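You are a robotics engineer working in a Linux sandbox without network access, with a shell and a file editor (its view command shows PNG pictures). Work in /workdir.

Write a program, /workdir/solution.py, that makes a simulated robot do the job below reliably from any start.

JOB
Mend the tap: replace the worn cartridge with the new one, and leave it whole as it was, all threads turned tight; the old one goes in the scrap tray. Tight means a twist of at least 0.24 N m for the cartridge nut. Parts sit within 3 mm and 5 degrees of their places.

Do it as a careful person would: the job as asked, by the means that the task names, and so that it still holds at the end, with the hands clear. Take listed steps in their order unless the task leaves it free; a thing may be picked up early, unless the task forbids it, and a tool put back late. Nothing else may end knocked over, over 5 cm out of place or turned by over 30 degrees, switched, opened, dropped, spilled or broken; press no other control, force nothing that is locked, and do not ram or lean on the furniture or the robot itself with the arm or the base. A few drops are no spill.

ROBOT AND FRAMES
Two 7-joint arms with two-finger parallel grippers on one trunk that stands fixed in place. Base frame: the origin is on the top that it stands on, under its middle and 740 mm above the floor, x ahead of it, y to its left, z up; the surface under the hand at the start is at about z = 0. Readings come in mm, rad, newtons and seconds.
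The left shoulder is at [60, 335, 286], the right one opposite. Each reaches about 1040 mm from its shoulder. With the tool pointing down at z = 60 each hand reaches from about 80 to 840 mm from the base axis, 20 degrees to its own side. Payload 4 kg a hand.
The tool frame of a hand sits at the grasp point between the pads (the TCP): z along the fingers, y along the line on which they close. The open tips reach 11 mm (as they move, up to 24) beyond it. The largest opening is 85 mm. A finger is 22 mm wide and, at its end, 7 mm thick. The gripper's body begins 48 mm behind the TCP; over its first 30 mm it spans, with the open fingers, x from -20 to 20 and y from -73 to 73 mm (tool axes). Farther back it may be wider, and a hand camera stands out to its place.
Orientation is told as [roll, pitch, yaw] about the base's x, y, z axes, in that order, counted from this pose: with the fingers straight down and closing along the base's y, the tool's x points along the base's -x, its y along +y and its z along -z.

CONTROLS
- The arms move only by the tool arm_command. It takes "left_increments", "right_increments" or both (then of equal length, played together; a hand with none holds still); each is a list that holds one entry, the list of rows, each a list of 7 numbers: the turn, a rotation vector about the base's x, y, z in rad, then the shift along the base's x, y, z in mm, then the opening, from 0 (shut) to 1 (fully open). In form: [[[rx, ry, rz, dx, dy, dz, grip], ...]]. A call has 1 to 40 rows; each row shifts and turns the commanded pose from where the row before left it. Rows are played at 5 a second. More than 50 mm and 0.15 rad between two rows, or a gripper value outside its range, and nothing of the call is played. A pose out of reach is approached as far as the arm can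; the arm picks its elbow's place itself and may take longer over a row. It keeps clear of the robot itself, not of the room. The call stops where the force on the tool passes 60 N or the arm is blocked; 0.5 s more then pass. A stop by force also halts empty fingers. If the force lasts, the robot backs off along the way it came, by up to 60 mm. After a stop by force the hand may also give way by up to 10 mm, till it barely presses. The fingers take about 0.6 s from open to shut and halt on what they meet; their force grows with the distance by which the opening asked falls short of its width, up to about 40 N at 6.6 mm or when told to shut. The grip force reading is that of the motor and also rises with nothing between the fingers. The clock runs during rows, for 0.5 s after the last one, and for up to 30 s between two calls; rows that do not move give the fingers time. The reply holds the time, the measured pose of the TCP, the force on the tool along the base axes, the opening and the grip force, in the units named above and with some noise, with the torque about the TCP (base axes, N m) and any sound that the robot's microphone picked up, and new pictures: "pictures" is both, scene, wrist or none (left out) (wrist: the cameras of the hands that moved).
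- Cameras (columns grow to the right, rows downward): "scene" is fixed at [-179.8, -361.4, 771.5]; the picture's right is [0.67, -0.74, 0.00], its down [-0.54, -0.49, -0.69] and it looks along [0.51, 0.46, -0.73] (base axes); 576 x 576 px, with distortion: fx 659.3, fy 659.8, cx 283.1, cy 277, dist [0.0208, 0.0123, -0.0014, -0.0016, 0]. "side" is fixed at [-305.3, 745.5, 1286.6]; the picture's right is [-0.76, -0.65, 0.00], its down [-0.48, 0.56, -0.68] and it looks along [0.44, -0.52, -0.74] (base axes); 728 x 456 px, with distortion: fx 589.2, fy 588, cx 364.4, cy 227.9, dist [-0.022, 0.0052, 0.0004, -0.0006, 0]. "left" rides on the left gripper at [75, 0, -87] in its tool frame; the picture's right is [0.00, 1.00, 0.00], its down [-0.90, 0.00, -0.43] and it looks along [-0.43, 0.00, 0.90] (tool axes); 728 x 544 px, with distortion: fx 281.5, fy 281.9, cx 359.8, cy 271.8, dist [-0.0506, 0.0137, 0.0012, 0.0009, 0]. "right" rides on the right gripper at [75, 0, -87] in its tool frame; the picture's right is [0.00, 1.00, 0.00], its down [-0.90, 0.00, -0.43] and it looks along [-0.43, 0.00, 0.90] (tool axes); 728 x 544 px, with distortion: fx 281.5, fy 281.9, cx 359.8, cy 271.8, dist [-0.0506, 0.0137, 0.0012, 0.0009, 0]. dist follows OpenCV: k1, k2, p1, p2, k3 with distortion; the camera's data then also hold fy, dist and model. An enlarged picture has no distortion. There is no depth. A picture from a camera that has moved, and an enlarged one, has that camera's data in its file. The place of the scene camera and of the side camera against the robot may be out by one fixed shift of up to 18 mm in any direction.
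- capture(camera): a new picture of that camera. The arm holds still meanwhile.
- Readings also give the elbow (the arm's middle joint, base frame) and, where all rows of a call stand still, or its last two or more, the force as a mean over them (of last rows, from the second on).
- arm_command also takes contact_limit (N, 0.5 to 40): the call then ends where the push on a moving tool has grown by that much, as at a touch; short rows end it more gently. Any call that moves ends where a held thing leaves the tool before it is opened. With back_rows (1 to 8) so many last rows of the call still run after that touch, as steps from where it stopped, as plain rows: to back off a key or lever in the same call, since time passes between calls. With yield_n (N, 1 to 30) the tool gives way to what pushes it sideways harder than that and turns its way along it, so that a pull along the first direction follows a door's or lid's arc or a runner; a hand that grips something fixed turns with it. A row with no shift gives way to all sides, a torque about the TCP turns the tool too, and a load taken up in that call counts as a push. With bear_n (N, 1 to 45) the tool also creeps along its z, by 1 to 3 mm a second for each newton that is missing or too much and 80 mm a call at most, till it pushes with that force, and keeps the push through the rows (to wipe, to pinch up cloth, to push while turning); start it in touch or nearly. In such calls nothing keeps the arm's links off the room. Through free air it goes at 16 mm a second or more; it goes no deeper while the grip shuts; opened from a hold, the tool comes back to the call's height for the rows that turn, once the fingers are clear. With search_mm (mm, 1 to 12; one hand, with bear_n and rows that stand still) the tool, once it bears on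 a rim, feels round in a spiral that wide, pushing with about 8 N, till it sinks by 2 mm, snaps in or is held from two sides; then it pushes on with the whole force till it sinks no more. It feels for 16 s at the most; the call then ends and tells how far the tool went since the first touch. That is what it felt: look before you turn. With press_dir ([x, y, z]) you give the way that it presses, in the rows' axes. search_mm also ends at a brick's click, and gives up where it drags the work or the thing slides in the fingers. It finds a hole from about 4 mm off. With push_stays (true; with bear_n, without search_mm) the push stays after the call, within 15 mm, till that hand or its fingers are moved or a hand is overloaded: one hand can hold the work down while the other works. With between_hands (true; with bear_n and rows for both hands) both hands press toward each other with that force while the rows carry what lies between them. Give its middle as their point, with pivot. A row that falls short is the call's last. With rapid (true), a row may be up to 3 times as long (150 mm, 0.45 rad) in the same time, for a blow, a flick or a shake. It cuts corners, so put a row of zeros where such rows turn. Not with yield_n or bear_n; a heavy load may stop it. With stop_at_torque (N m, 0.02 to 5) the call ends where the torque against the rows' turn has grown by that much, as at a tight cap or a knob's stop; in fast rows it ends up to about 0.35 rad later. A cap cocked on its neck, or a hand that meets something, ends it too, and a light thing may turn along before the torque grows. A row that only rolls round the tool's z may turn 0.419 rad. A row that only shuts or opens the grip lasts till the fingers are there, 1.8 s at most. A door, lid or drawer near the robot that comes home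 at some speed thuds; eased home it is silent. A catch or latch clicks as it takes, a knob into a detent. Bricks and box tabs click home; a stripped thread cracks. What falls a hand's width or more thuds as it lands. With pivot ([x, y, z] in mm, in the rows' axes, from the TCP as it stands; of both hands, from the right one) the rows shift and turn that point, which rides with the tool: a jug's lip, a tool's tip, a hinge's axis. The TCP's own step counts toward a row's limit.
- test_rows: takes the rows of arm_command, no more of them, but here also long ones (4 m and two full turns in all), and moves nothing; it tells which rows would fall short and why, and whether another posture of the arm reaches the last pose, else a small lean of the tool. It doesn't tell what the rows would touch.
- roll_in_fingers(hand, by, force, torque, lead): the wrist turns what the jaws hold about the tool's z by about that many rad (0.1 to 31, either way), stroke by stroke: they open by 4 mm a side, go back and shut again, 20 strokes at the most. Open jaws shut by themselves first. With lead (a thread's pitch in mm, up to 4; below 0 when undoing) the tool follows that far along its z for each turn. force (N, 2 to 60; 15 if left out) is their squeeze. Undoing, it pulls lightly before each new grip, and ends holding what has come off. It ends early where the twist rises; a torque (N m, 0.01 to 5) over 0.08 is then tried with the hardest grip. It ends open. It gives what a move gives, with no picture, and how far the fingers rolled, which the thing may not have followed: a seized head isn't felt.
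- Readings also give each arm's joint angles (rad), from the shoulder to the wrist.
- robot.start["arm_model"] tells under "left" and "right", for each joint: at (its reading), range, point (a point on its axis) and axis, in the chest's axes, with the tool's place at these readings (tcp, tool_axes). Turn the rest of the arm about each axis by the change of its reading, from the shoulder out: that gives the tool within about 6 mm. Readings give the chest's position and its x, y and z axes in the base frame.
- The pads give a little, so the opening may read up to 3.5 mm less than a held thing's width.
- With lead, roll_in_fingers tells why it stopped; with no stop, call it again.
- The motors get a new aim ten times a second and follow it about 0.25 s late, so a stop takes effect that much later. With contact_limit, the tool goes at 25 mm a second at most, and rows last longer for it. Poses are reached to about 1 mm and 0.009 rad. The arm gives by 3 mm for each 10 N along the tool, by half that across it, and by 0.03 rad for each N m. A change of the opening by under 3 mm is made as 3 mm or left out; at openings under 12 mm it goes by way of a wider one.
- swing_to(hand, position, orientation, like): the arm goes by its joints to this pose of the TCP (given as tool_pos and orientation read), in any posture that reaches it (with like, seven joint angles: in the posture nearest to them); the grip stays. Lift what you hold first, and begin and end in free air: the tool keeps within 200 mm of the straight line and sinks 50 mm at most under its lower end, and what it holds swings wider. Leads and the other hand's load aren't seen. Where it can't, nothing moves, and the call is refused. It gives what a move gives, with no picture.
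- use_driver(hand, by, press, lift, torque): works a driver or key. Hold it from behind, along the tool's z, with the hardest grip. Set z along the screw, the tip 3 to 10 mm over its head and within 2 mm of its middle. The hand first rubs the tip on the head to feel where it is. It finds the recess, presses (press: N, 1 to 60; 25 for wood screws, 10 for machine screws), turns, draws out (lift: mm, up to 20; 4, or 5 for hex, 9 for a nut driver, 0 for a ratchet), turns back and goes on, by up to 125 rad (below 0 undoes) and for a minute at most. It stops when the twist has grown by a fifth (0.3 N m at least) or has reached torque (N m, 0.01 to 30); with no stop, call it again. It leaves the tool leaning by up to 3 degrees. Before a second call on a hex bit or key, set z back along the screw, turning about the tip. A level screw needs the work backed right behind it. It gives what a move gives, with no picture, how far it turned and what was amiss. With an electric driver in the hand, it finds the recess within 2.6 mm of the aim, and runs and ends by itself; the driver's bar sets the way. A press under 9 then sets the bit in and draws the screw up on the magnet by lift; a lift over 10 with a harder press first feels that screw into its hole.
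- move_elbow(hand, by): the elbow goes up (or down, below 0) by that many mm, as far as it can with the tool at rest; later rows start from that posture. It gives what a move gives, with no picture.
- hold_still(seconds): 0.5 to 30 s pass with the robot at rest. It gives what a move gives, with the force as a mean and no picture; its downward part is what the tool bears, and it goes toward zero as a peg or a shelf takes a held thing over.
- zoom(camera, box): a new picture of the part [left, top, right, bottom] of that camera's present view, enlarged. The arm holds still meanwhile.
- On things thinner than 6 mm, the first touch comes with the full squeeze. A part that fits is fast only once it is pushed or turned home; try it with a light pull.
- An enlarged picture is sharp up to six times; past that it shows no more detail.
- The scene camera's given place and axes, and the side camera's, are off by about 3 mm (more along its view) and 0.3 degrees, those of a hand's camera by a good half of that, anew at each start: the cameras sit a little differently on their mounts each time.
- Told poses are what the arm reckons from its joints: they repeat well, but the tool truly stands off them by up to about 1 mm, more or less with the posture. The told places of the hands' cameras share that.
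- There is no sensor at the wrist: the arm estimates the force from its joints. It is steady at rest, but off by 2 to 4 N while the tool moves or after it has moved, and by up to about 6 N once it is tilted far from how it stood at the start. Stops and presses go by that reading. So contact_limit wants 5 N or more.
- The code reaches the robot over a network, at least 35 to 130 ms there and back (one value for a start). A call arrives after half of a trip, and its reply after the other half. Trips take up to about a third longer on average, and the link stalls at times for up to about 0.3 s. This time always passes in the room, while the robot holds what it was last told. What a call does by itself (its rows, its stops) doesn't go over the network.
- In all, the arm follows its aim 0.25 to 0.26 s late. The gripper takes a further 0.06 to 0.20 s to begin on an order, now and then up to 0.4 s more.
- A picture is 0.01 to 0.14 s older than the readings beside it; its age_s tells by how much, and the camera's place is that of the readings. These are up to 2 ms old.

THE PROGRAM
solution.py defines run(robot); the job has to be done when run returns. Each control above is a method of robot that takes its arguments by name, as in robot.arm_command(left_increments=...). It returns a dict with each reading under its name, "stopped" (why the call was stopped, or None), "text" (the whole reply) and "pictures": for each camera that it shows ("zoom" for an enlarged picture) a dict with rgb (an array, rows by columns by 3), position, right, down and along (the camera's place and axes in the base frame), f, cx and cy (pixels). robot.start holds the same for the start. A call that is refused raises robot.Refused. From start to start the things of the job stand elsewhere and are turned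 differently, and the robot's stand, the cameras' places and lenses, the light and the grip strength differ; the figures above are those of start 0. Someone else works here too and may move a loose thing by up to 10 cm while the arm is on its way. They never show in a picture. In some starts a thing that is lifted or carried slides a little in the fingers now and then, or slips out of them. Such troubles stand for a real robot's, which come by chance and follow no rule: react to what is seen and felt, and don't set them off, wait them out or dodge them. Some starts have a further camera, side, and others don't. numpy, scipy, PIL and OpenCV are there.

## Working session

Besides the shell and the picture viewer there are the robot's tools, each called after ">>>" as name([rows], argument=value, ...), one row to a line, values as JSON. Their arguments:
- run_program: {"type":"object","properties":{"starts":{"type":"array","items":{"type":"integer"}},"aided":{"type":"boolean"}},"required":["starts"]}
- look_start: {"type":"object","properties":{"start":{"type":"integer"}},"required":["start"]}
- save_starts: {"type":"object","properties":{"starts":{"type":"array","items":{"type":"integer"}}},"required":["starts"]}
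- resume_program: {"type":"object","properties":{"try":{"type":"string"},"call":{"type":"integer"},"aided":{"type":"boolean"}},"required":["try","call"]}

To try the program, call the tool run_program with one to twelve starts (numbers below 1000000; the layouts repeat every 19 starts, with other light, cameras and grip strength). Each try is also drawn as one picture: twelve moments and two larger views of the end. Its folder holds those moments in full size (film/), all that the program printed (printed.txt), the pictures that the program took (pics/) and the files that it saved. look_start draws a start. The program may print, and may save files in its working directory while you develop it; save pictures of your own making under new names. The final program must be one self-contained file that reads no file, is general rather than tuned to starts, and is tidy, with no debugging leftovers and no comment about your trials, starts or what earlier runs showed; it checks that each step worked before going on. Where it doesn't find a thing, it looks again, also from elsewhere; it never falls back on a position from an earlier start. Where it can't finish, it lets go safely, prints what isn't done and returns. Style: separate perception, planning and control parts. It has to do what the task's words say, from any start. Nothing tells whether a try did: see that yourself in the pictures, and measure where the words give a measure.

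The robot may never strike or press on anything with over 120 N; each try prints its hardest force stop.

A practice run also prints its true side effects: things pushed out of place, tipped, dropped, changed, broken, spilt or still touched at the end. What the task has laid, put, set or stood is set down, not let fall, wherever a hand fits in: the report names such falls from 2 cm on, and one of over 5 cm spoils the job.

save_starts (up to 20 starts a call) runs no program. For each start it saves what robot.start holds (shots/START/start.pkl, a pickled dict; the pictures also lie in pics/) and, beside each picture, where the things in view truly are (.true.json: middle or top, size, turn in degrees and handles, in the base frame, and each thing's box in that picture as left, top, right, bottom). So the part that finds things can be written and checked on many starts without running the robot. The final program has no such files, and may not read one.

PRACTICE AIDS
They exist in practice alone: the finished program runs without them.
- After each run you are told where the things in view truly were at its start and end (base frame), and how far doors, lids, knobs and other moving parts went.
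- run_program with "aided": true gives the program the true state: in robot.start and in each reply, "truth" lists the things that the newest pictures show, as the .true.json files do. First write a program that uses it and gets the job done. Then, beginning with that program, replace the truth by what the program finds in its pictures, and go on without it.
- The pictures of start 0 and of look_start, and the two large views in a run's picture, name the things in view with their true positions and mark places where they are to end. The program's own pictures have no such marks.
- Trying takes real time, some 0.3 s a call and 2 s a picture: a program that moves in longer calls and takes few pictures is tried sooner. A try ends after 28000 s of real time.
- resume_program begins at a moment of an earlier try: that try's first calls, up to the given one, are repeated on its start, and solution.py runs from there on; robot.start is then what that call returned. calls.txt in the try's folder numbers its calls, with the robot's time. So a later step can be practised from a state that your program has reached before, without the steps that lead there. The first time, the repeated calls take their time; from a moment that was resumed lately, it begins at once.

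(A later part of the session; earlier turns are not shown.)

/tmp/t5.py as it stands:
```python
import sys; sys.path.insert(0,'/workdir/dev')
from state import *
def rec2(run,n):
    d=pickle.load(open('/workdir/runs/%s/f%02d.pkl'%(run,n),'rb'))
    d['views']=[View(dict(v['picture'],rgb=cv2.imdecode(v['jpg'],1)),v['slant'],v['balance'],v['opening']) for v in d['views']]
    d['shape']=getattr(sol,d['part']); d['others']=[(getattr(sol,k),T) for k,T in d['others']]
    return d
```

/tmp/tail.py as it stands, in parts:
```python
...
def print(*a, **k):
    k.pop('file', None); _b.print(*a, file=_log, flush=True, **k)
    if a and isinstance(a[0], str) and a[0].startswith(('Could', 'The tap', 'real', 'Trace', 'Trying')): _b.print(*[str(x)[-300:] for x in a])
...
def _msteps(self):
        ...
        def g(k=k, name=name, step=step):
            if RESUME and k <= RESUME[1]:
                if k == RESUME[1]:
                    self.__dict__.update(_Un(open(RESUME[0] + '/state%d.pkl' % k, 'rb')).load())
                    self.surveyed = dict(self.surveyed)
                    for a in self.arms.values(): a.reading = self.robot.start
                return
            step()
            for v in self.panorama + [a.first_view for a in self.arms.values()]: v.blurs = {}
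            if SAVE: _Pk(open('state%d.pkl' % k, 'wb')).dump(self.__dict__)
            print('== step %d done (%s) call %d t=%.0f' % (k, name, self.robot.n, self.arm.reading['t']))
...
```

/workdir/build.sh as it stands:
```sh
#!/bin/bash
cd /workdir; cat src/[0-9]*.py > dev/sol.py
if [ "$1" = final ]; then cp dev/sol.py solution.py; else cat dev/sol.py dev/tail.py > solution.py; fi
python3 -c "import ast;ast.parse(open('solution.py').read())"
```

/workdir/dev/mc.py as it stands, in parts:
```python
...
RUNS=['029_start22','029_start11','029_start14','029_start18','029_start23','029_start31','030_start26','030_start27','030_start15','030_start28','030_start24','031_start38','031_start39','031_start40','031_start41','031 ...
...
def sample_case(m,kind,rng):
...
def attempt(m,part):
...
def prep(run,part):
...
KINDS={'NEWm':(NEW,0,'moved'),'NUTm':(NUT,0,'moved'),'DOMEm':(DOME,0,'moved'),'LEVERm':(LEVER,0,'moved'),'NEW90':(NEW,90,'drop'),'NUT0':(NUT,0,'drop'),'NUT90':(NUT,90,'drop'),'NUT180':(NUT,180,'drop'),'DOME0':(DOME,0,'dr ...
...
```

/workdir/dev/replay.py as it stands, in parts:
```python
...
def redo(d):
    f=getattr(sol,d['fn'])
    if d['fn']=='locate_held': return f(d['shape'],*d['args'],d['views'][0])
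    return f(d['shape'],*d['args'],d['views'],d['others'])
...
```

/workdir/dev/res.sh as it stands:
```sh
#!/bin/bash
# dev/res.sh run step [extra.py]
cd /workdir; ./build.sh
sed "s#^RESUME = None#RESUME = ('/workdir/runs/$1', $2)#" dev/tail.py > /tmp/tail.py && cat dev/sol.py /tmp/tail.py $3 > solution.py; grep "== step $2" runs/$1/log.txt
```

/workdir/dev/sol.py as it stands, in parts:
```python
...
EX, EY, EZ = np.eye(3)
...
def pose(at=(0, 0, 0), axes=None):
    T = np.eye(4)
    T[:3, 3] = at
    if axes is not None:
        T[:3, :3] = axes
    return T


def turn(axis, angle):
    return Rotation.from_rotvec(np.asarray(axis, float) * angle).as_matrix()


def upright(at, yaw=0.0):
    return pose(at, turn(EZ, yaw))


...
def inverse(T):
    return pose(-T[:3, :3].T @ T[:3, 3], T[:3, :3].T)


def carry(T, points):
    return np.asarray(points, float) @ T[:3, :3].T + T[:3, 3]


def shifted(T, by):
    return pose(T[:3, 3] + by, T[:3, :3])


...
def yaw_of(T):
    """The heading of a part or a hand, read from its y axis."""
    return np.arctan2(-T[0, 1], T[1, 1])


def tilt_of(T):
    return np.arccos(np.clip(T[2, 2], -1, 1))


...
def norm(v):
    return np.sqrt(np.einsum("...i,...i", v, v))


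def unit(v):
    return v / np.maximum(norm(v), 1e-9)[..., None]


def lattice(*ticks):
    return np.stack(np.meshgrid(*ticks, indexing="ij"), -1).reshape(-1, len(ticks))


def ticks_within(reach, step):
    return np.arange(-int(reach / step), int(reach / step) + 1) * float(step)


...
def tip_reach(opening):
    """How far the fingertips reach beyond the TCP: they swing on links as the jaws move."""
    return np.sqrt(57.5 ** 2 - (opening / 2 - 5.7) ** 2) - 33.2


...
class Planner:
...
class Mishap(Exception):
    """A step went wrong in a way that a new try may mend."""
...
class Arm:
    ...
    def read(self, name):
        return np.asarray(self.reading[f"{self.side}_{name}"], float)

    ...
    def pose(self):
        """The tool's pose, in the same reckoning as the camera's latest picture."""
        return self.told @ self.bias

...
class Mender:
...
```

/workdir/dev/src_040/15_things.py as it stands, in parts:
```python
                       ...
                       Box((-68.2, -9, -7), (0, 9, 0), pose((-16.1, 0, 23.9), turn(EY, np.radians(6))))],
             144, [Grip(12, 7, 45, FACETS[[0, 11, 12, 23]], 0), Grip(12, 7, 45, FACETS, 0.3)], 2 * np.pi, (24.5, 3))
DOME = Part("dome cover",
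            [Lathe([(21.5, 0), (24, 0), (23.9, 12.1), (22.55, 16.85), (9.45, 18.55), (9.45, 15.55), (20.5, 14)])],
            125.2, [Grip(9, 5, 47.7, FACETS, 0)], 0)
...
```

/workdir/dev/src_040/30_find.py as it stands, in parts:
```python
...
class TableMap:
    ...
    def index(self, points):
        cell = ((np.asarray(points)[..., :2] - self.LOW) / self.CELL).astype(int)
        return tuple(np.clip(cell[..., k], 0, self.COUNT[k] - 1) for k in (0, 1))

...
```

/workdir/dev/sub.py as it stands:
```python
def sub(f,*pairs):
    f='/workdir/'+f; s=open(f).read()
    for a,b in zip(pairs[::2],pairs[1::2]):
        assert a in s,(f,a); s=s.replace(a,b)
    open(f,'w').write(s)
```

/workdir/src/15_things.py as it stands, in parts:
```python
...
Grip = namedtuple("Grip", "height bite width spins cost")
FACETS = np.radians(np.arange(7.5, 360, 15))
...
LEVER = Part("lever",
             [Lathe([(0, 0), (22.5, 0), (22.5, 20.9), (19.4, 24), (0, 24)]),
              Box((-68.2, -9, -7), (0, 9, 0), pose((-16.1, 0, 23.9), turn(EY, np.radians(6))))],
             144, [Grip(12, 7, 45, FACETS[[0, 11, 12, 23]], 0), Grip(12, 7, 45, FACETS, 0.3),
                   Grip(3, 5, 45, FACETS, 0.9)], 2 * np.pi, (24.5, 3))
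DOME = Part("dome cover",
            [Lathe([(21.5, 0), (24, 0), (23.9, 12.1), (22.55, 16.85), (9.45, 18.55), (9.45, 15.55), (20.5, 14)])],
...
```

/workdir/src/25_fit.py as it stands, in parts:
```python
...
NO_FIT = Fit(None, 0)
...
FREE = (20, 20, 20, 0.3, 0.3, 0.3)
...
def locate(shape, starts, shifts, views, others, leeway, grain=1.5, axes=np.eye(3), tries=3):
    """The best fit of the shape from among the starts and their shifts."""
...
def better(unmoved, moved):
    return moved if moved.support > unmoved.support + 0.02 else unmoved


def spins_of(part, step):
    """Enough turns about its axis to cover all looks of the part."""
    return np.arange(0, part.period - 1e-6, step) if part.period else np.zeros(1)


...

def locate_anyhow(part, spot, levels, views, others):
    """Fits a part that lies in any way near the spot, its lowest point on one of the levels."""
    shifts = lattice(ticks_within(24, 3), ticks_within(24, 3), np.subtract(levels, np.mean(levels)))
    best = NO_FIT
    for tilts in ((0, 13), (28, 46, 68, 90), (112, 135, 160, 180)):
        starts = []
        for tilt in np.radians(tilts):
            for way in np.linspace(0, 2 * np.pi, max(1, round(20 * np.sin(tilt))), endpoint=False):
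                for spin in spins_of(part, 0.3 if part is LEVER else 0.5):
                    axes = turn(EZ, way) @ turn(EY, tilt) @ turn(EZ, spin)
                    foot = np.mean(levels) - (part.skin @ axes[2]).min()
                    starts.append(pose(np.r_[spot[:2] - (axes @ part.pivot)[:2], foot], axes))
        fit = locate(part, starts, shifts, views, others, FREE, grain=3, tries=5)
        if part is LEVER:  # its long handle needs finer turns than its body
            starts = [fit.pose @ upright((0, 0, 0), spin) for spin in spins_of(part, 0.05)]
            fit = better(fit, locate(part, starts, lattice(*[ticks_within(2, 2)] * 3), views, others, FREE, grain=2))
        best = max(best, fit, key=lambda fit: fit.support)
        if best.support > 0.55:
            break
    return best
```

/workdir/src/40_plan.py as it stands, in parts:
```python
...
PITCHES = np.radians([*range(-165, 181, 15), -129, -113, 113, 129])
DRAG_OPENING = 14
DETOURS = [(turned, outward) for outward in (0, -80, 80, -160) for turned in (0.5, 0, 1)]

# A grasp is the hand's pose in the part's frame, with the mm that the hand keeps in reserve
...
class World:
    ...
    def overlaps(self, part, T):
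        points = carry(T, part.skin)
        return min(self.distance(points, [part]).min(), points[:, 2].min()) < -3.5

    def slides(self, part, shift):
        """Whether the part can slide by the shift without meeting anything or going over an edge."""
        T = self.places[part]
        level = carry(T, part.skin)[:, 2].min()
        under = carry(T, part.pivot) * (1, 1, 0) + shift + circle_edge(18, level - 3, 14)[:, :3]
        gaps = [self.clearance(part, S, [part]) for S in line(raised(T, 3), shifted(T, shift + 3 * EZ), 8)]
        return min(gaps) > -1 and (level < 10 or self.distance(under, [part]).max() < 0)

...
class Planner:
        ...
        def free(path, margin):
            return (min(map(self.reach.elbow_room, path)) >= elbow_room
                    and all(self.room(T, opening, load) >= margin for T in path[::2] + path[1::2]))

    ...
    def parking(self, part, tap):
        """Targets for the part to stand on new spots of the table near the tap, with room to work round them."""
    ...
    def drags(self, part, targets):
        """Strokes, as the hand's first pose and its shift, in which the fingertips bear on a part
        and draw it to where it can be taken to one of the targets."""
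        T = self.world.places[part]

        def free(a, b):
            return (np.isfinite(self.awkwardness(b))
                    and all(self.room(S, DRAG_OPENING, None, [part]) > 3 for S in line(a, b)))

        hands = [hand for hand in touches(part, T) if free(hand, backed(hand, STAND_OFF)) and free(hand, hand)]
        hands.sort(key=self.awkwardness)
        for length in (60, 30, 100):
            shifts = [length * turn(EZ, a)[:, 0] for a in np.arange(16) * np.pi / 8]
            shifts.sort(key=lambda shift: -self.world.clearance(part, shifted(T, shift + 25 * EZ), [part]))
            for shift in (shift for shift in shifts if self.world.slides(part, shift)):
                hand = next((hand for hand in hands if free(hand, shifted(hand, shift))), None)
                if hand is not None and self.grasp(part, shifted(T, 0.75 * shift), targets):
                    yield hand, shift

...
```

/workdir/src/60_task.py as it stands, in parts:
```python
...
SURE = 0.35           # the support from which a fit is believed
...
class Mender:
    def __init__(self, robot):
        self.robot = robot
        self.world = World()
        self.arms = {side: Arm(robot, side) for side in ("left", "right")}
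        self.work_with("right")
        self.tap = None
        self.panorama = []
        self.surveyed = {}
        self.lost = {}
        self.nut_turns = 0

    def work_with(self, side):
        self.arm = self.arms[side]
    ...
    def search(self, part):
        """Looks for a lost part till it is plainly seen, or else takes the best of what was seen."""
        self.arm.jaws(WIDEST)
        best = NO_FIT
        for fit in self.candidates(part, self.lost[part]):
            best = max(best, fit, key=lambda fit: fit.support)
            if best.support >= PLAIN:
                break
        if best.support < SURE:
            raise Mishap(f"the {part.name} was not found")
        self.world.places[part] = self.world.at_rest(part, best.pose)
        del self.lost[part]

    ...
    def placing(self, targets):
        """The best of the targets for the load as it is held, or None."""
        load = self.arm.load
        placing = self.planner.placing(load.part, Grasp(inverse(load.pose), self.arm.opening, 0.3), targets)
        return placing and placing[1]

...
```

```bash
cd /workdir; cut -c1-200 runs/046_start78/log.txt | sed -n 20,110p; grep "anyhow\|Trying" runs/046_start78/log.txt | cut -c1-150
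```

```text
  #3 held LEVER (507.90 -153.10 64.24|y84.7 t89.1) s=0.61 moved [-1.08 -0.01  1.51] [-0.03 -3.42 -0.04] [0.2s]
    t949 r arm_ {'contact_limit': 12} (502.82 -189.31 58.97|y83.0 t113.0) w41.8 F[-0.1  0.2 -1.8] q[ 1.07  1.45  0.91  1.02 -0.02  1.65 -2.15]  
  #4 held LEVER (501.26 -204.32 51.91|y94.1 t85.3) s=0.62 moved [ 0.23 -0.01 -0.4 ] [-0.02  0.65 -0.27] [0.3s]
    t950 r arm_ {} (503.35 -190.75 58.60|y82.8 t113.6) w41.8 F[ 2.7 -0.8 -1.7] q[ 1.07  1.45  0.9   1.03 -0.02  1.65 -2.14]  
    t951 r arm_ {} (502.85 -189.65 58.50|y82.9 t113.6) w41.8 F[ 1.9 -1.6 -2.7] q[ 1.07  1.45  0.9   1.03 -0.02  1.65 -2.15]  
    t953 r arm_ {'contact_limit': 6} (502.94 -190.55 44.70|y82.4 t113.6) w41.8 F[ 2.  -1.7 -1.7] q[ 1.06  1.47  0.9   1.01 -0.03  1.65 -2.16]  
  lower_to -2.07 (500.98 -205.54 37.17|y92.2 t85.8) [3.5s]
    t954 r arm_ {} (502.94 -190.55 44.70|y82.4 t113.6) w58.0 F[ 2.1 -1.7 -1.1] q[ 1.06  1.47  0.9   1.01 -0.03  1.65 -2.16]  
    t956 r arm_ {} (509.94 -136.45 68.60|y82.4 t113.6) w58.0 F[ 1.1 -1.4 -0.6] q[ 1.03  1.49  0.89  0.76 -0.03  1.87 -2.16]  
    t956 r arm_ {} (509.94 -136.65 68.70|y82.3 t113.6) w85.0 F[ 1.2 -1.3 -0.6] q[ 1.03  1.49  0.89  0.76 -0.03  1.87 -2.16]  
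    t960 r arm_ {} (499.30 -220.47 144.34|y57.2 t0.0) w85.0 F[ 0.   1.2 -1.9] q[ 0.79  0.63  0.85  1.75 -0.55  1.01 -1.88]  
    t963 r move {'by': 300} (500.56 -220.36 145.59|y57.2 t0.3) w85.0 F[ 1.5  0.2 -1.9] q[ 0.46  0.53  0.32  1.74 -0.2   0.91 -2.2 ]  ['right hand out of reach, approached as far as the arm can: row 1'
    t967 r arm_ {} (498.19 -219.88 144.79|y-165.2 t0.0) w85.0 F[ 1.1 -0.2  0.1] q[ 0.03  0.55 -0.31  1.72  0.21  0.91 -0.17]  
    t972 r arm_ {} (499.61 -219.88 144.81|y-50.8 t0.0) w85.0 F[ 1.4  0.8 -1.2] q[-0.28  0.68 -0.84  1.71  0.59  1.02  1.49]  
  #5 anyhow LEVER (514.84 -198.58 47.61|y88.0 t83.1) s=0.33  [27.3s]
    t1001 r move {'by': 300} (499.07 -220.35 145.21|y-50.8 t0.0) w85.0 F[ 2.6  0.5 -0.8] q[ 0.17  0.52 -0.1   1.73  0.07  0.89  1.95]  ['right hand out of reach, approached as far as the arm can: row 
    t1006 r arm_ {} (319.16 121.54 328.91|y18.5 t0.3) w85.0 F[ 1.8  1.7 -1.4] q[ 0.81  0.56 -0.45  1.08  0.23  1.55  2.25]  
    t1011 r arm_ {} (321.53 120.20 329.69|y-120.0 t0.4) w85.0 F[ 1.1 -0.7 -0.9] q[ 1.09  0.52  0.08  1.09 -0.03  1.54  0.03]  
    t1016 r arm_ {} (320.48 120.34 330.42|y103.2 t0.5) w85.0 F[ 0.3 -0.2 -2.3] q[ 1.35  0.55  0.59  1.11 -0.29  1.57 -2.17]  
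    t1022 r arm_ {} (522.46 -234.38 144.35|y78.0 t0.2) w85.0 F[1.  0.6 0.7] q[ 0.64  0.62  0.69  1.69 -0.46  1.   -1.57]  
    t1027 r arm_ {} (524.79 -234.62 144.85|y-167.8 t0.0) w85.0 F[ 2.3  0.5 -0.7] q[ 0.3   0.56  0.15  1.66 -0.09  0.94  0.1 ]  
    t1032 r arm_ {} (522.49 -233.77 145.02|y-30.2 t0.3) w85.0 F[ 1.5  1.9 -2.4] q[-0.1   0.61 -0.48  1.64  0.33  0.97  2.12]  
  #6 anyhow LEVER (509.72 -203.39 21.73|y79.9 t89.7) s=0.53  [26.7s]
  grasp ('LEVER', None) [0.0s]
  parking (82, [(459, -320, 1.6), (439, -380, 1.9), (459, -260, 1.9)]) [0.0s]
  grasp ('LEVER', ('w45 p75 c0.9', '(508.75 -210.61 38.74|y-101.7 t165.2)')) [0.9s]
    t1063 r arm_ {} (507.47 -226.10 96.93|y-102.0 t165.1) w85.0 F[1.5 1.1 0.4] q[-0.15  0.62 -0.3   1.83 -0.14  0.67  1.38]  
    t1064 r arm_ {} (507.57 -226.20 96.83|y-101.8 t165.1) w60.8 F[1.5 1.2 0.3] q[-0.15  0.62 -0.3   1.83 -0.14  0.66  1.38]  
  #7 near LEVER (509.61 -203.22 20.53|y76.8 t90.2) s=0.50  [0.1s]
    t1066 r arm_ {} (507.42 -218.80 68.96|y-101.9 t164.7) w60.8 F[-0.3  0.4 -1.2] q[-0.14  0.68 -0.3   1.85 -0.14  0.58  1.38]  
    t1068 r arm_ {'contact_limit': 9} (509.92 -212.80 48.06|y-101.7 t164.8) w60.8 F[ 1.6  0.4 -0.8] q[-0.12  0.72 -0.3   1.86 -0.13  0.53  1.37] stopped in row 7 (right hand): the force on the tool ch
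Trying again: the fingers met something on their way round the lever.
    t1069 r arm_ {} (508.42 -212.40 48.06|y-101.7 t164.8) w68.8 F[ 1.5  1.1 -1.3] q[-0.12  0.72 -0.3   1.86 -0.13  0.52  1.37]  
    t1070 r arm_ {} (506.33 -228.80 106.85|y-101.7 t164.8) w68.8 F[ 0.5  0.6 -1.9] q[-0.17  0.61 -0.32  1.83 -0.13  0.69  1.37]  
    t1072 r arm_ {} (506.23 -228.50 106.75|y-101.7 t164.7) w85.0 F[ 0.5  0.5 -1.8] q[-0.17  0.61 -0.32  1.83 -0.13  0.69  1.37]  
    t1079 r arm_ {} (506.65 -217.38 144.67|y57.0 t0.2) w85.0 F[ 0.9  1.7 -0.7] q[ 0.73  0.62  0.75  1.72 -0.49  1.   -1.94]  
    t1080 r move {'by': 300} (506.79 -217.86 144.68|y57.0 t0.1) w85.0 F[ 1.5  0.1 -1.6] q[ 0.56  0.56  0.47  1.72 -0.3   0.94 -2.11]  ['right hand out of reach, approached as far as the arm can: row 1
    t1085 r arm_ {} (507.22 -216.41 144.78|y-164.9 t0.1) w85.0 F[ 0.2  0.5 -0.8] q[ 0.14  0.54 -0.16  1.7   0.1   0.9  -0.07]  
    t1090 r arm_ {} (506.97 -218.28 144.71|y-51.1 t0.3) w85.0 F[ 0.7  0.6 -0.3] q[-0.2   0.64 -0.69  1.7   0.48  0.98  1.58]  
  #8 anyhow LEVER (510.16 -202.71 20.49|y98.0 t86.6) s=0.35  [25.1s]
    t1116 r move {'by': 300} (506.10 -218.25 144.57|y-51.2 t0.2) w85.0 F[ 1.9  0.3 -1. ] q[-0.03  0.57 -0.42  1.7   0.28  0.92  1.75]  ['right hand out of reach, approached as far as the arm can: row 
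    t1121 r arm_ {} (320.10 120.44 328.08|y18.2 t0.3) w85.0 F[ 1.1 -0.5 -1.9] q[ 0.67  0.62 -0.77  1.08  0.41  1.59  2.12]  
    t1126 r arm_ {} (321.70 121.44 330.35|y-119.6 t0.0) w85.0 F[ 1.3  0.5 -1. ] q[ 0.92  0.53 -0.24  1.09  0.12  1.54 -0.07]  
    t1131 r arm_ {} (320.28 120.96 330.20|y103.1 t0.5) w85.0 F[ 1.4 -0.1 -2.1] q[ 1.18  0.52  0.27  1.1  -0.14  1.54 -2.29]  
    t1137 r arm_ {} (523.07 -234.87 145.89|y78.1 t0.1) w85.0 F[ 1.3 -0.2 -0.4] q[ 0.49  0.58  0.44  1.67 -0.29  0.96 -1.72]  
    t1142 r arm_ {} (522.76 -234.47 144.80|y-168.0 t0.1) w85.0 F[ 1.4  0.2 -1.5] q[ 0.14  0.56 -0.08  1.66  0.05  0.93 -0.04]  
    t1146 r arm_ {} (522.94 -234.04 144.95|y-30.0 t0.2) w85.0 F[0.8 1.2 0.4] q[-0.24  0.67 -0.71  1.64  0.51  1.01  1.98]  
  #9 anyhow LEVER (510.14 -203.48 21.69|y78.5 t89.8) s=0.54  [26.9s]
  grasp ('LEVER', None) [0.0s]
  parking (82, [(459, -320, 1.6), (439, -380, 1.9), (459, -260, 1.9)]) [0.0s]
  grasp ('LEVER', ('w45 p75 c0.9', '(508.99 -210.69 38.53|y-102.8 t165.1)')) [1.1s]
    t1177 r move {'by': 300} (522.65 -234.06 144.75|y-30.0 t0.2) w85.0 F[ 1.2  0.1 -0.2] q[ 0.12  0.56 -0.13  1.66  0.09  0.93  2.33]  ['right hand out of reach, approached as far as the arm can: row 
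    t1180 r arm_ {} (507.37 -226.12 95.76|y-102.8 t164.9) w85.0 F[ 0.7  2.3 -1.1] q[ 0.05  0.6   0.    1.84 -0.41  0.7   1.61]  
    t1182 r arm_ {} (507.27 -226.12 95.96|y-102.9 t164.9) w60.8 F[ 0.7  2.3 -1.2] q[ 0.05  0.59  0.    1.84 -0.41  0.7   1.61]  
  #10 near LEVER (509.95 -203.25 20.27|y75.1 t90.3) s=0.50  [0.1s]
    t1183 r arm_ {} (506.86 -218.56 69.38|y-102.7 t164.6) w60.8 F[ 0.7  1.6 -2.2] q[ 0.05  0.65 -0.03  1.87 -0.44  0.62  1.63]  
    t1185 r arm_ {'contact_limit': 9} (509.76 -211.26 39.38|y-102.8 t164.6) w60.8 F[1.6 0.3 0.9] q[ 0.07  0.71 -0.02  1.87 -0.49  0.55  1.68]  
    t1186 r arm_ {} (508.66 -210.85 38.49|y-103.3 t164.9) w60.8 F[ 2.5  0.3 -0.4] q[ 0.08  0.71 -0.02  1.89 -0.49  0.53  1.67]  
    t1186 r arm_ {} (508.16 -209.96 38.28|y-102.8 t164.6) w60.8 F[ 1.4  0.6 -0.5] q[ 0.07  0.71 -0.03  1.88 -0.49  0.54  1.68]  
    t1188 r arm_ {} (508.56 -209.86 38.58|y-102.8 t164.5) w44.6 F[2.2 0.8 0.2] q[ 0.07  0.71 -0.02  1.88 -0.49  0.54  1.68]  
    t1191 r arm_ {} (508.06 -210.16 98.28|y-102.8 t164.6) w44.6 F[ 2.   0.7 -2.4] q[ 0.1   0.59  0.02  1.84 -0.43  0.69  1.59]  
  #11 held LEVER (508.52 -205.35 79.26|y71.7 t90.8) s=0.58 moved [-2.61 -0.1   2.12] [0.   0.58 0.37] [0.2s]
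    t1195 r arm_ {} (509.83 -281.89 70.38|y-142.3 t137.2) w42.5 F[ 2.6 -0.8 -1.9] q[ 0.48  1.15  0.49  1.04 -0.09  1.68  0.58]  
  #12 held LEVER (500.65 -288.69 62.59|y104.9 t53.8) s=0.36 moved [-2.92 -0.02 -0.7 ] [ 6.26 21.09 -0.74] [0.2s]
    t1196 r arm_ {} (509.57 -282.26 70.19|y-142.3 t137.2) w0.0 F[ 3.7 -1.3 -1.1] q[ 0.48  1.15  0.49  1.04 -0.09  1.68  0.58] stopped in row 1 (right hand): the held thing left the tool; the commanded
Trying again: the lever has slipped out of the fingers.
    t1197 r arm_ {} (509.57 -282.26 70.09|y-142.3 t137.2) w29.9 F[ 3.7 -1.2 -1.3] q[ 0.48  1.15  0.49  1.04 -0.09  1.68  0.58]  
    t1199 r arm_ {} (542.27 -257.76 114.29|y-142.3 t137.2) w29.9 F[ 1.6 -0.9 -2.2] q[ 0.45  1.18  0.48  0.79 -0.09  1.9   0.56]  
    t1201 r arm_ {} (542.17 -257.86 114.09|y-142.3 t137.2) w85.0 F[ 1.6 -0.9 -1.8] q[ 0.45  1.18  0.49  0.79 -0.09  1.9   0.56]  
    t1209 r arm_ {} (319.76 121.74 330.38|y18.1 t0.1) w85.0 F[-0.7  0.  -2.2] q[ 0.9   0.53 -0.28  1.09  0.14  1.54  2.31]  
    t1214 r arm_ {} (320.71 119.79 329.24|y-119.8 t0.4) w85.0 F[0.5 1.  0.3] q[ 1.16  0.52  0.21  1.1  -0.1   1.54  0.08]  
    t1219 r arm_ {} (320.59 119.27 330.08|y103.7 t0.1) w85.0 F[ 2.1  0.1 -1.1] q[ 1.43  0.57  0.75  1.12 -0.37  1.58 -2.1 ]  
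    t1225 r arm_ {} (493.71 -312.19 145.16|y45.1 t0.3) w85.0 F[ 1.5  1.4 -0.4] q[ 0.65  0.63  0.95  1.82 -0.6   1.02 -1.81]  
    t1228 r move {'by': 300} (494.05 -312.15 145.27|y45.1 t0.2) w85.0 F[ 0.8  1.2 -0.2] q[ 0.13  0.48  0.14  1.8  -0.09  0.86 -2.3 ]  ['right hand out of reach, approached as far as the arm can: row 1
    t1233 r arm_ {} (493.74 -311.87 144.77|y-176.8 t0.0) w85.0 F[ 0.8  0.3 -0.4] q[-0.3   0.54 -0.49  1.78  0.32  0.9  -0.28]  
    t1237 r arm_ {} (494.53 -311.72 145.29|y-62.5 t0.0) w85.0 F[ 0.8 -0.1 -1. ] q[-0.6   0.73 -1.03  1.77  0.71  1.06  1.36]  
  #13 anyhow LEVER (494.88 -305.16 26.04|y-73.0 t2.5) s=0.27  [28.3s]
    t1268 r move {'by': 300} (493.76 -312.71 145.22|y-62.6 t0.0) w85.0 F[ 0.9  0.9 -1.8] q[-0.09  0.49 -0.17  1.79  0.11  0.87  1.91]  ['right hand out of reach, approached as far as the arm can: row 
    t1276 r arm_ {} (512.08 -353.95 144.62|y40.2 t0.0) w85.0 F[-0.2  0.6  0.2] q[ 0.57  0.68  0.99  1.76 -0.65  1.06 -1.78]  
    t1278 r move {'by': 300} (511.34 -354.22 144.70|y40.3 t0.0) w85.0 F[ 1.4 -0.2 -1.6] q[ 0.27  0.54  0.49  1.75 -0.31  0.92 -2.09]  ['right hand out of reach, approached as far as the arm can: row 1
    t1283 r arm_ {} (511.70 -353.62 145.21|y177.3 t0.0) w85.0 F[ 0.3  0.1 -2. ] q[-0.14  0.52 -0.12  1.73  0.08  0.9  -0.07]  
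    t1287 r arm_ {} (511.56 -353.70 145.08|y-67.9 t0.0) w85.0 F[ 1.4  0.4 -0.8] q[-0.5   0.62 -0.68  1.72  0.46  0.96  1.6 ]  
  #14 anyhow LEVER (508.98 -368.29 98.04|y-167.4 t112.8) s=0.20  [28.3s]
    t1322 r arm_ {} (229.88 -53.93 148.52|y102.1 t0.2) w85.0 F[ 1.1  0.1 -1. ] q[ 1.07  0.27  0.06  2.14 -0.02  0.73 -2.36]  
    t1327 r arm_ {} (230.19 -53.51 149.83|y-121.1 t0.2) w85.0 F[ 0.5  1.2 -0.1] q[ 0.61  0.32 -0.5   2.11  0.22  0.76 -0.23]  
    t1331 r arm_ {} (230.13 -54.30 147.94|y-5.9 t0.2) w85.0 F[ 1.3  0.1 -0.7] q[ 0.24  0.48 -1.04  2.11  0.55  0.85  1.43]  
  #15 anyhow LEVER (228.64 -50.13 18.38|y99.3 t79.8) s=0.30  [34.4s]
    t1363 r move {'by': 300} (229.36 -54.39 148.51|y-5.9 t0.3) w85.0 F[ 1.3  1.1 -1.7] q[ 0.57  0.33 -0.55  2.12  0.24  0.76  1.77]  ['right hand out of reach, approached as far as the arm can: row 1'
    t1367 r arm_ {} (319.67 120.47 330.21|y-50.6 t0.1) w85.0 F[ 1.4 -0.7 -0.6] q[ 0.85  0.54 -0.38  1.09  0.19  1.54  1.08]  
    t1372 r arm_ {} (319.37 120.68 330.32|y171.7 t0.2) w85.0 F[0.9 0.8 1.6] q[ 1.11  0.51  0.12  1.11 -0.07  1.53 -1.15]  
    t1379 r arm_ {} (578.58 -494.52 379.70|y-82.5 t0.4) w85.0 F[ 1.5  1.2 -0.2] q[-0.37  0.59 -0.13  0.81  0.07  1.73  1.97]  
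  #5 anyhow LEVER (514.84 -198.58 47.61|y88.0 t83.1) s=0.33  [27.3s]
  #6 anyhow LEVER (509.72 -203.39 21.73|y79.9 t89.7) s=0.53  [26.7s]
Trying again: the fingers met something on their way round the lever.
  #8 anyhow LEVER (510.16 -202.71 20.49|y98.0 t86.6) s=0.35  [25.1s]
  #9 anyhow LEVER (510.14 -203.48 21.69|y78.5 t89.8) s=0.54  [26.9s]
Trying again: the lever has slipped out of the fingers.
  #13 anyhow LEVER (494.88 -305.16 26.04|y-73.0 t2.5) s=0.27  [28.3s]
  #14 anyhow LEVER (508.98 -368.29 98.04|y-167.4 t112.8) s=0.20  [28.3s]
  #15 anyhow LEVER (228.64 -50.13 18.38|y99.3 t79.8) s=0.30  [34.4s]
  #16 anyhow LEVER (727.00 -411.34 25.54|y-102.4 t120.3) s=0.20  [25.7s]
  #17 anyhow LEVER (726.01 -498.23 15.89|y96.9 t118.1) s=0.22  [25.7s]
  #18 anyhow LEVER (729.72 -177.18 24.60|y73.8 t111.7) s=0.20  [25.7s]
  #19 anyhow LEVER (727.70 -265.76 25.22|y93.5 t111.5) s=0.21  [26.4s]
  #20 anyhow LEVER (497.36 -303.59 21.78|y28.4 t90.1) s=0.36  [25.4s]
Trying again: the lever was not found.
  #21 anyhow LEVER (494.25 -304.97 24.53|y-72.6 t176.7) s=0.28  [23.1s]
  #22 anyhow LEVER (486.61 -333.96 72.58|y-137.5 t116.1) s=0.21  [25.2s]
  #23 anyhow LEVER (228.53 -49.67 17.99|y102.8 t80.2) s=0.32  [29.7s]
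  #24 anyhow LEVER (680.36 -355.91 38.17|y168.3 t91.8) s=0.18  [23.2s]
  #25 anyhow LEVER (724.98 -455.90 27.58|y103.5 t119.3) s=0.20  [21.3s]
  #26 anyhow LEVER (726.91 -311.90 24.94|y98.3 t109.5) s=0.21  [22.7s]
  #27 anyhow LEVER (729.59 -178.36 24.37|y94.6 t110.9) s=0.21  [24.8s]
  #28 anyhow LEVER (501.02 -306.07 45.42|y-66.4 t158.8) s=0.26  [24.1s]
Trying again: the lever was not found.
  #29 anyhow LEVER (497.59 -303.64 21.76|y27.2 t90.6) s=0.34  [25.4s]
  #30 anyhow LEVER (482.32 -331.68 61.38|y-137.6 t115.1) s=0.22  [25.8s]
  #31 anyhow LEVER (228.56 -50.60 17.81|y102.6 t80.0) s=0.32  [30.9s]
  #32 anyhow LEVER (714.88 -338.57 55.90|y22.3 t109.5) s=0.16  [27.0s]
  #33 anyhow LEVER (724.80 -452.69 27.98|y104.3 t119.3) s=0.21  [25.2s]
  #34 anyhow LEVER (729.41 -207.60 24.13|y87.7 t111.7) s=0.21  [26.2s]
  #35 anyhow LEVER (727.85 -266.94 25.20|y95.2 t110.5) s=0.20  [26.6s]
  #36 anyhow LEVER (500.58 -303.00 24.80|y-35.2 t102.2) s=0.34  [26.5s]
  #37 anyhow LEVER (505.58 -352.52 91.30|y-167.6 t110.2) s=0.22  [26.7s]
Trying again: the lever was not found.
  #38 anyhow LEVER (495.49 -304.58 27.92|y-73.3 t176.9) s=0.26  [25.9s]
  #39 anyhow LEVER (520.81 -343.18 19.55|y-164.8 t89.6) s=0.21  [26.1s]
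  #40 anyhow LEVER (228.41 -51.35 18.74|y100.3 t79.9) s=0.31  [33.1s]
  #41 anyhow LEVER (715.18 -317.87 64.07|y85.6 t114.0) s=0.24  [24.6s]
  #42 anyhow LEVER (680.93 -354.27 10.24|y159.8 t77.0) s=0.23  [25.6s]
  #43 anyhow LEVER (729.71 -161.95 25.09|y91.6 t111.7) s=0.20  [27.7s]
  #44 anyhow LEVER (729.23 -228.84 22.71|y73.0 t111.1) s=0.19  [26.7s]
  #45 anyhow LEVER (501.98 -307.41 49.45|y-66.8 t157.9) s=0.24  [28.2s]
Trying again: the lever was not found.
```

View /workdir/runs/046_start78/film.png

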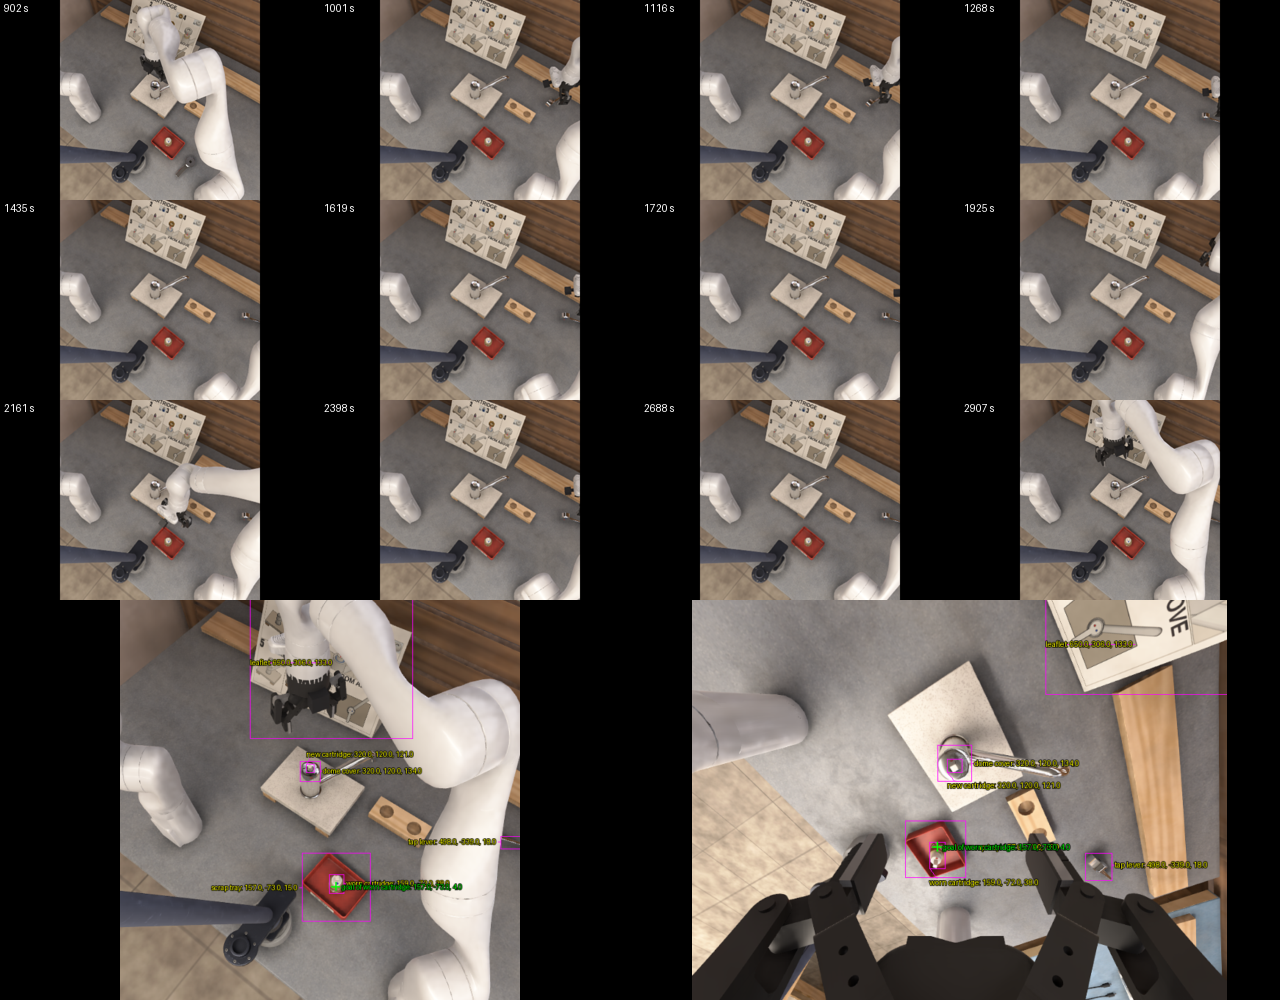

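```bash
cd /workdir; python3 - <<'E'
import sys; sys.path.insert(0,'dev')
from sub import sub
sub('src/15_things.py',
'''             144, [Grip(12, 7, 45, FACETS[[0, 11, 12, 23]], 0), Grip(12, 7, 45, FACETS, 0.3),
                   Grip(3, 5, 45, FACETS, 0.9)], 2 * np.pi, (24.5, 3))
''',
'''             144, [Grip(12, 7, 45, FACETS[[0, 11, 12, 23]], 0), Grip(12, 7, 45, FACETS, 0.3)], 2 * np.pi, (24.5, 3))
LEVER_RESTS = np.radians([(0, 0), (176, 0), (90, 99.3), (90, -99.3)])  # its tilt and spin on level ground
''')
s=open('src/25_fit.py').read()
i=s.index('def locate_anyhow')
s=s[:i]+'''def attitudes(part):
    """Batches of the ways in which a part may be turned, the likelier first, with how far to look for each."""
    def every_way(tilt, spin, count):
        return [turn(EZ, way) @ turn(EY, tilt) @ turn(EZ, spin) for way in np.arange(count) * 2 * np.pi / count]

    if part is LEVER:  # its long handle needs fine turns, and may be what has caught the eye
        yield [axes for tilt, spin in LEVER_RESTS for axes in every_way(tilt, spin, 90)], 45
    for tilts in ((0, 13), (28, 46, 68, 90), (112, 135, 160, 180)):
        yield [axes for tilt in np.radians(tilts) for spin in spins_of(part, 0.3 if part is LEVER else 0.5)
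               for axes in every_way(tilt, spin, max(1, round(20 * np.sin(tilt))))], 24


def locate_anyhow(part, spot, levels, views, others):
    """Fits a part that lies in any way near the spot, its lowest point on one of the levels."""
    best, level = NO_FIT, np.mean(levels)
    for turns, reach in attitudes(part):
        starts = [pose(np.r_[spot[:2] - (axes @ part.pivot)[:2], level - (part.skin @ axes[2]).min()], axes)
                  for axes in turns]
        shifts = lattice(ticks_within(reach, 3), ticks_within(reach, 3), np.subtract(levels, level))
        fit = locate(part, starts, shifts, views, others, FREE, grain=3, tries=5)
        if part is LEVER:
            starts = [fit.pose @ upright((0, 0, 0), spin) for spin in spins_of(part, 0.05)]
            fit = better(fit, locate(part, starts, lattice(*[ticks_within(2, 2)] * 3), views, others, FREE, grain=2))
        best = better(best, fit) if best.support else fit
        if best.support > 0.55:
            break
    return best


'''
open('src/25_fit.py','w').write(s)
E
./build.sh; tail -c 200 src/25_fit.py | cat -A | tail -4; head -c 100 src/30_find.py | cat -A | head -3
python3 - <<'E'
exec(open('/tmp/t5.py').read())
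_at=sol.attitudes
sol.attitudes=lambda p: itertools.islice(_at(p),1)
for run,ns in (('046_start78',(5,6,8,9,13,14,15,16,20,21,22,28,29,36,38,39)),('044_start78',(4,10,54,56,57))):
  for n in ns:
    d=rec2(run,n); t=time.time(); f=redo(d); print(n,d['args'][0][:2],P(d['result'][0]),'%.2f'%d['result'][1],'->',P(f.pose),'%.2f'%f.support,'low %.1f'%carry(f.pose,LEVER.skin)[:,2].min(),'%.0fs'%(time.time()-t),flush=True)
E
```

```text
            break$
    return best$
$
$
# ======================================================================================$
# Perceptio5 [ 499.31 -220.49] (514.84 -198.58 47.61|y88.0 t83.1) 0.33 -> (509.72 -203.25 21.50|y80.2 t89.7) 0.52 low -0.9 7s
6 [ 523.31 -234.49] (509.72 -203.39 21.73|y79.9 t89.7) 0.53 -> (509.72 -203.38 21.75|y79.7 t89.8) 0.53 low -0.8 6s
8 [ 506.42 -218.41] (510.16 -202.71 20.49|y98.0 t86.6) 0.35 -> (509.97 -203.54 21.55|y79.7 t89.6) 0.50 low -0.7 6s
9 [ 523.31 -234.49] (510.14 -203.48 21.69|y78.5 t89.8) 0.54 -> (510.16 -203.48 21.72|y78.6 t89.8) 0.54 low -0.7 6s
13 [ 493.31 -312.49] (494.88 -305.16 26.04|y-73.0 t177.5) 0.27 -> (497.62 -303.89 21.82|y28.4 t89.8) 0.51 low -2.2 7s
14 [ 511.31 -354.49] (508.98 -368.29 98.04|y-167.4 t112.8) 0.20 -> (497.49 -304.14 21.92|y27.9 t89.9) 0.55 low -2.2 7s
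15 [229.31 -54.49] (228.64 -50.13 18.38|y99.3 t79.8) 0.30 -> (230.21 -43.38 22.17|y36.1 t81.1) 0.28 low 0.1 9s
16 [ 697.31 -432.49] (727.00 -411.34 25.54|y-102.4 t120.3) 0.20 -> (723.37 -398.73 19.73|y-90.6 t168.9) 0.17 low -8.2 6s
20 [ 505.31 -318.49] (497.36 -303.59 21.78|y28.4 t90.1) 0.36 -> (497.48 -303.80 21.69|y28.6 t89.8) 0.49 low -2.2 7s
21 [ 493.31 -312.49] (494.25 -304.97 24.53|y-72.6 t176.7) 0.28 -> (497.39 -303.62 21.22|y28.9 t89.8) 0.51 low -2.7 8s
22 [ 511.31 -354.49] (486.61 -333.96 72.58|y-137.5 t116.1) 0.21 -> (497.30 -303.94 21.18|y26.9 t90.1) 0.56 low -1.4 7s
28 [ 505.31 -318.49] (501.02 -306.07 45.42|y-66.4 t158.8) 0.26 -> (497.69 -304.00 21.82|y28.3 t89.9) 0.52 low -2.1 7s
29 [ 493.31 -306.49] (497.59 -303.64 21.76|y27.2 t90.6) 0.34 -> (497.48 -304.06 21.55|y29.8 t89.6) 0.52 low -0.7 7s
36 [ 505.31 -318.49] (500.58 -303.00 24.80|y-35.2 t102.2) 0.34 -> (497.61 -303.85 21.77|y28.5 t89.8) 0.53 low -1.7 7s
38 [ 493.31 -312.49] (495.49 -304.58 27.92|y-73.3 t176.9) 0.26 -> (497.53 -303.70 21.30|y28.9 t89.8) 0.48 low -2.7 6s
39 [ 511.31 -354.49] (520.81 -343.18 19.55|y-164.8 t89.6) 0.21 -> (497.31 -304.12 21.48|y28.2 t89.9) 0.54 low -2.6 7s
4 [133.31 -12.49] (134.61 -29.39 18.40|y168.8 t87.1) 0.27 -> (136.08 -29.53 17.33|y169.4 t87.5) 0.26 low -5.0 9s
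10 [ 151.31 -204.49] (142.44 -204.95 24.53|y168.7 t176.5) 0.55 -> (142.44 -204.95 24.55|y168.7 t176.6) 0.55 low -2.0 6s
54 [ 511.31 -204.49] (511.64 -186.53 21.61|y-163.1 t89.8) 0.42 -> (511.66 -186.38 21.55|y21.0 t89.8) 0.50 low -2.9 8s
56 [ 505.31 -192.49] (512.45 -185.99 22.86|y12.8 t91.1) 0.40 -> (512.24 -186.05 22.79|y17.4 t90.4) 0.42 low -0.0 7s
57 [ 511.31 -240.49] (520.57 -215.01 34.03|y-35.8 t105.9) 0.22 -> (511.59 -186.23 21.82|y20.8 t89.8) 0.50 low -2.6 7s
```

```bash
cd /workdir; python3 - <<'E'
import sys; sys.path.insert(0,'dev')
from sub import sub
sub('src/40_plan.py',
'''points[:, 2].min()) < -3.5''','''points[:, 2].min()) < -4.5''',
'''        hands.sort(key=self.awkwardness)
        for length in (60, 30, 100):
''',
'''        hands.sort(key=self.awkwardness)
        if part is LEVER and abs(T[2, 2]) < 0.3:  # on its side, it is drawn over onto its foot
            shift = -TOPPLE * unit(T[:3, 2] * (1, 1, 0))
            astride = [hand for hand in hands if abs(hand[:3, 1] @ T[:3, 2]) < 0.3 and free(hand, shifted(hand, shift))]
            yield from ((hand, shift) for hand in astride[:4])
        for length in (60, 30, 100):
''',
'''DRAG_OPENING = 14
''','''DRAG_OPENING = 14
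TOPPLE = 40
''')
sub('src/60_task.py',
'''        if best.support < SURE:
            raise Mishap(f"the {part.name} was not found")
''','''        if best.support < SURE:
            self.vain_searches += 1
            raise (Mishap if self.vain_searches < 3 else Stuck)(f"the {part.name} was not found")
''',
'''        self.nut_turns = 0

    def work_with''','''        self.vain_searches = self.nut_turns = 0

    def work_with''')
sub('dev/tail.py',"self.surveyed = dict(self.surveyed)","self.surveyed = dict(self.surveyed); self.vain_searches = 0")
E
./build.sh; grep -n "^3[3-9][0-9]\|^4[0-9][0-9] " runs/046_start78/calls.txt | awk '$2>940 && $2<1000' | head -40; cat > /tmp/t6.py <<'E'
import sys; sys.path.insert(0,'/workdir/dev')
from mc import *
rng=np.random.default_rng(1)
for run in RUNS[:10]:
    m=prep(run,LEVER); pl=m.planner; T0=m.world.places[LEVER]
    for k in range(2):
        m.world.places[LEVER]=T0; T=m.world.places[LEVER]=sample_case(m,KINDS[sys.argv[1]],rng); m.arm.reach.barred=[]; t0=time.time()
        how,g=attempt(m,LEVER)
        if g:
            pg=pl.placing(LEVER,g,pl.parking(LEVER,m.tap)); H=T@g.pose; H2=pg[1]@g.pose
            print(run,how,'h %.1f p%.0f c%.1f spin %.0f'%(carry(g.pose,(0,0,tip_reach(45)-6))[2],np.degrees(g.pitch),g.cost,np.degrees(yaw_of(g.pose))),'lean %.0f'%(180-np.degrees(tilt_of(H))),'-> tip %.0f lean %.0f low %.1f cost %.1f handle up %.2f'%(np.degrees(tilt_of(pg[1])),180-np.degrees(tilt_of(H2)),carry(pg[1],LEVER.skin)[:,2].min(),pg[0],-pg[1][2,0]),'%.1fs'%(time.time()-t0),flush=True)
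        else:
            d=next(pl.drags(LEVER,pl.parking(LEVER,m.tap)),None)
            print(run,how,carry(inverse(m.tap),carry(T,LEVER.pivot)).round(), d and (P(d[0]),norm(d[1]), 'slides',m.world.slides(LEVER,d[1])),'%.1fs'%(time.time()-t0),flush=True)
E
python3 /tmp/t6.py LEVER90
```

```text
458:458 945.4 s arm_command
459:459 945.6 s zoom
460:460 948.7 s arm_command
461:461 948.8 s zoom
462:462 949.9 s arm_command
463:463 950.8 s arm_command
464:464 952.8 s arm_command
465:465 954.0 s arm_command
466:466 955.5 s arm_command
467:467 956.5 s arm_command
468:468 956.7 s test_rows
469:469 960.5 s arm_command
470:470 960.7 s zoom
471:471 962.6 s move_elbow
472:472 962.8 s test_rows
473:473 967.4 s arm_command
474:474 967.5 s zoom
475:475 967.7 s test_rows
476:476 971.8 s arm_command
477:477 971.9 s zoom
029_start22 park h 11.7 p75 c1.2 spin 53 lean 32 -> tip 11 lean 64 low 0.0 cost 5.0 handle up -0.12 0.6s
029_start22 park h 12.0 p90 c1.1 spin -128 lean 28 -> tip 38 lean 52 low 0.0 cost 7.3 handle up -0.38 0.5s
029_start11 NONE [-107.   -3.   23.] ('(162.72 65.57 69.09|y67.5 t180.0)', np.float64(40.0), 'slides', np.True_) 1.3s
029_start11 NONE [-39. 144.  23.] ('(229.71 214.95 71.39|y127.5 t160.0)', np.float64(40.00000000000001), 'slides', np.True_) 1.0s
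029_start14 park h 12.3 p105 c1.2 spin 128 lean 32 -> tip 46 lean 59 low 0.0 cost 9.0 handle up -0.44 0.9s
029_start14 NONE [114. -64.  23.] ('(480.45 -163.25 66.47|y97.5 t120.0)', np.float64(100.00000000000001), 'slides', np.True_) 2.7s
029_start18 NONE [-12. -52.  61.] ('(379.58 -235.95 108.48|y67.5 t140.0)', np.float64(40.0), 'slides', np.True_) 1.3s
029_start18 park h 11.7 p75 c1.2 spin -53 lean 32 -> tip 16 lean 59 low 0.0 cost 4.9 handle up -0.17 0.6s
029_start23 NONE [184. -48.  23.] ('(454.04 -77.97 69.09|y-142.5 t180.0)', np.float64(60.0), 'slides', np.True_) 1.6s
029_start23 NONE [143.  25.  23.] ('(413.28 -5.38 69.09|y-97.5 t180.0)', np.float64(40.0), 'slides', np.True_) 1.4s
029_start31 NONE [-24.  32.  61.] None 0.8s
029_start31 NONE [-65. 278.  23.] None 2.2s
030_start26 park h 11.7 p75 c1.2 spin 128 lean 32 -> tip 23 lean 52 low 0.0 cost 5.9 handle up -0.24 1.0s
030_start26 NONE [ 71. -66.  61.] None 1.0s
030_start27 NONE [-18. -70.  61.] ('(178.35 33.82 107.09|y-112.5 t180.0)', np.float64(40.00000000000001), 'slides', np.False_) 1.9s
030_start27 park h 12.0 p90 c0.4 spin 53 lean 28 -> tip 38 lean 52 low 0.0 cost 8.6 handle up -0.38 1.4s
030_start15 park h 12.0 p90 c1.1 spin 128 lean 28 -> tip 38 lean 52 low 0.0 cost 8.2 handle up -0.38 0.4s
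030_start15 NONE [-56.  40.  61.] ('(263.73 159.20 109.39|y-112.5 t160.0)', np.float64(40.0), 'slides', np.True_) 1.2s
030_start28 park h 12.0 p90 c0.4 spin 128 lean 28 -> tip 38 lean 52 low 0.0 cost 7.4 handle up -0.38 0.7s
030_start28 NONE [-33.  53.  61.] ('(296.71 -15.70 104.47|y-127.5 t120.0)', np.float64(40.0), 'slides', np.False_) 1.5s
```

```bash
cd /workdir; cat > /tmp/side.py <<'E'
_po = Mender.put_on
def _put_on(self, part):
    self.world.places.pop(LEVER); self.lost[LEVER] = np.array([505., -215, 30]); self.arm.grip = 1.0
    _po(self, part)
Mender.put_on = _put_on
_g0 = Planner.grasp
def _g(self, part, T, targets, pitch=np.pi):
    return None if abs(T[2, 2]) < 0.3 else _g0(self, part, T, targets, pitch)
Planner.grasp = _g
CAP = 330
E
dev/res.sh 044_start78 7 /tmp/side.py
```

```text
== step 7 done (push on the dome cover) call 433 t=902
```

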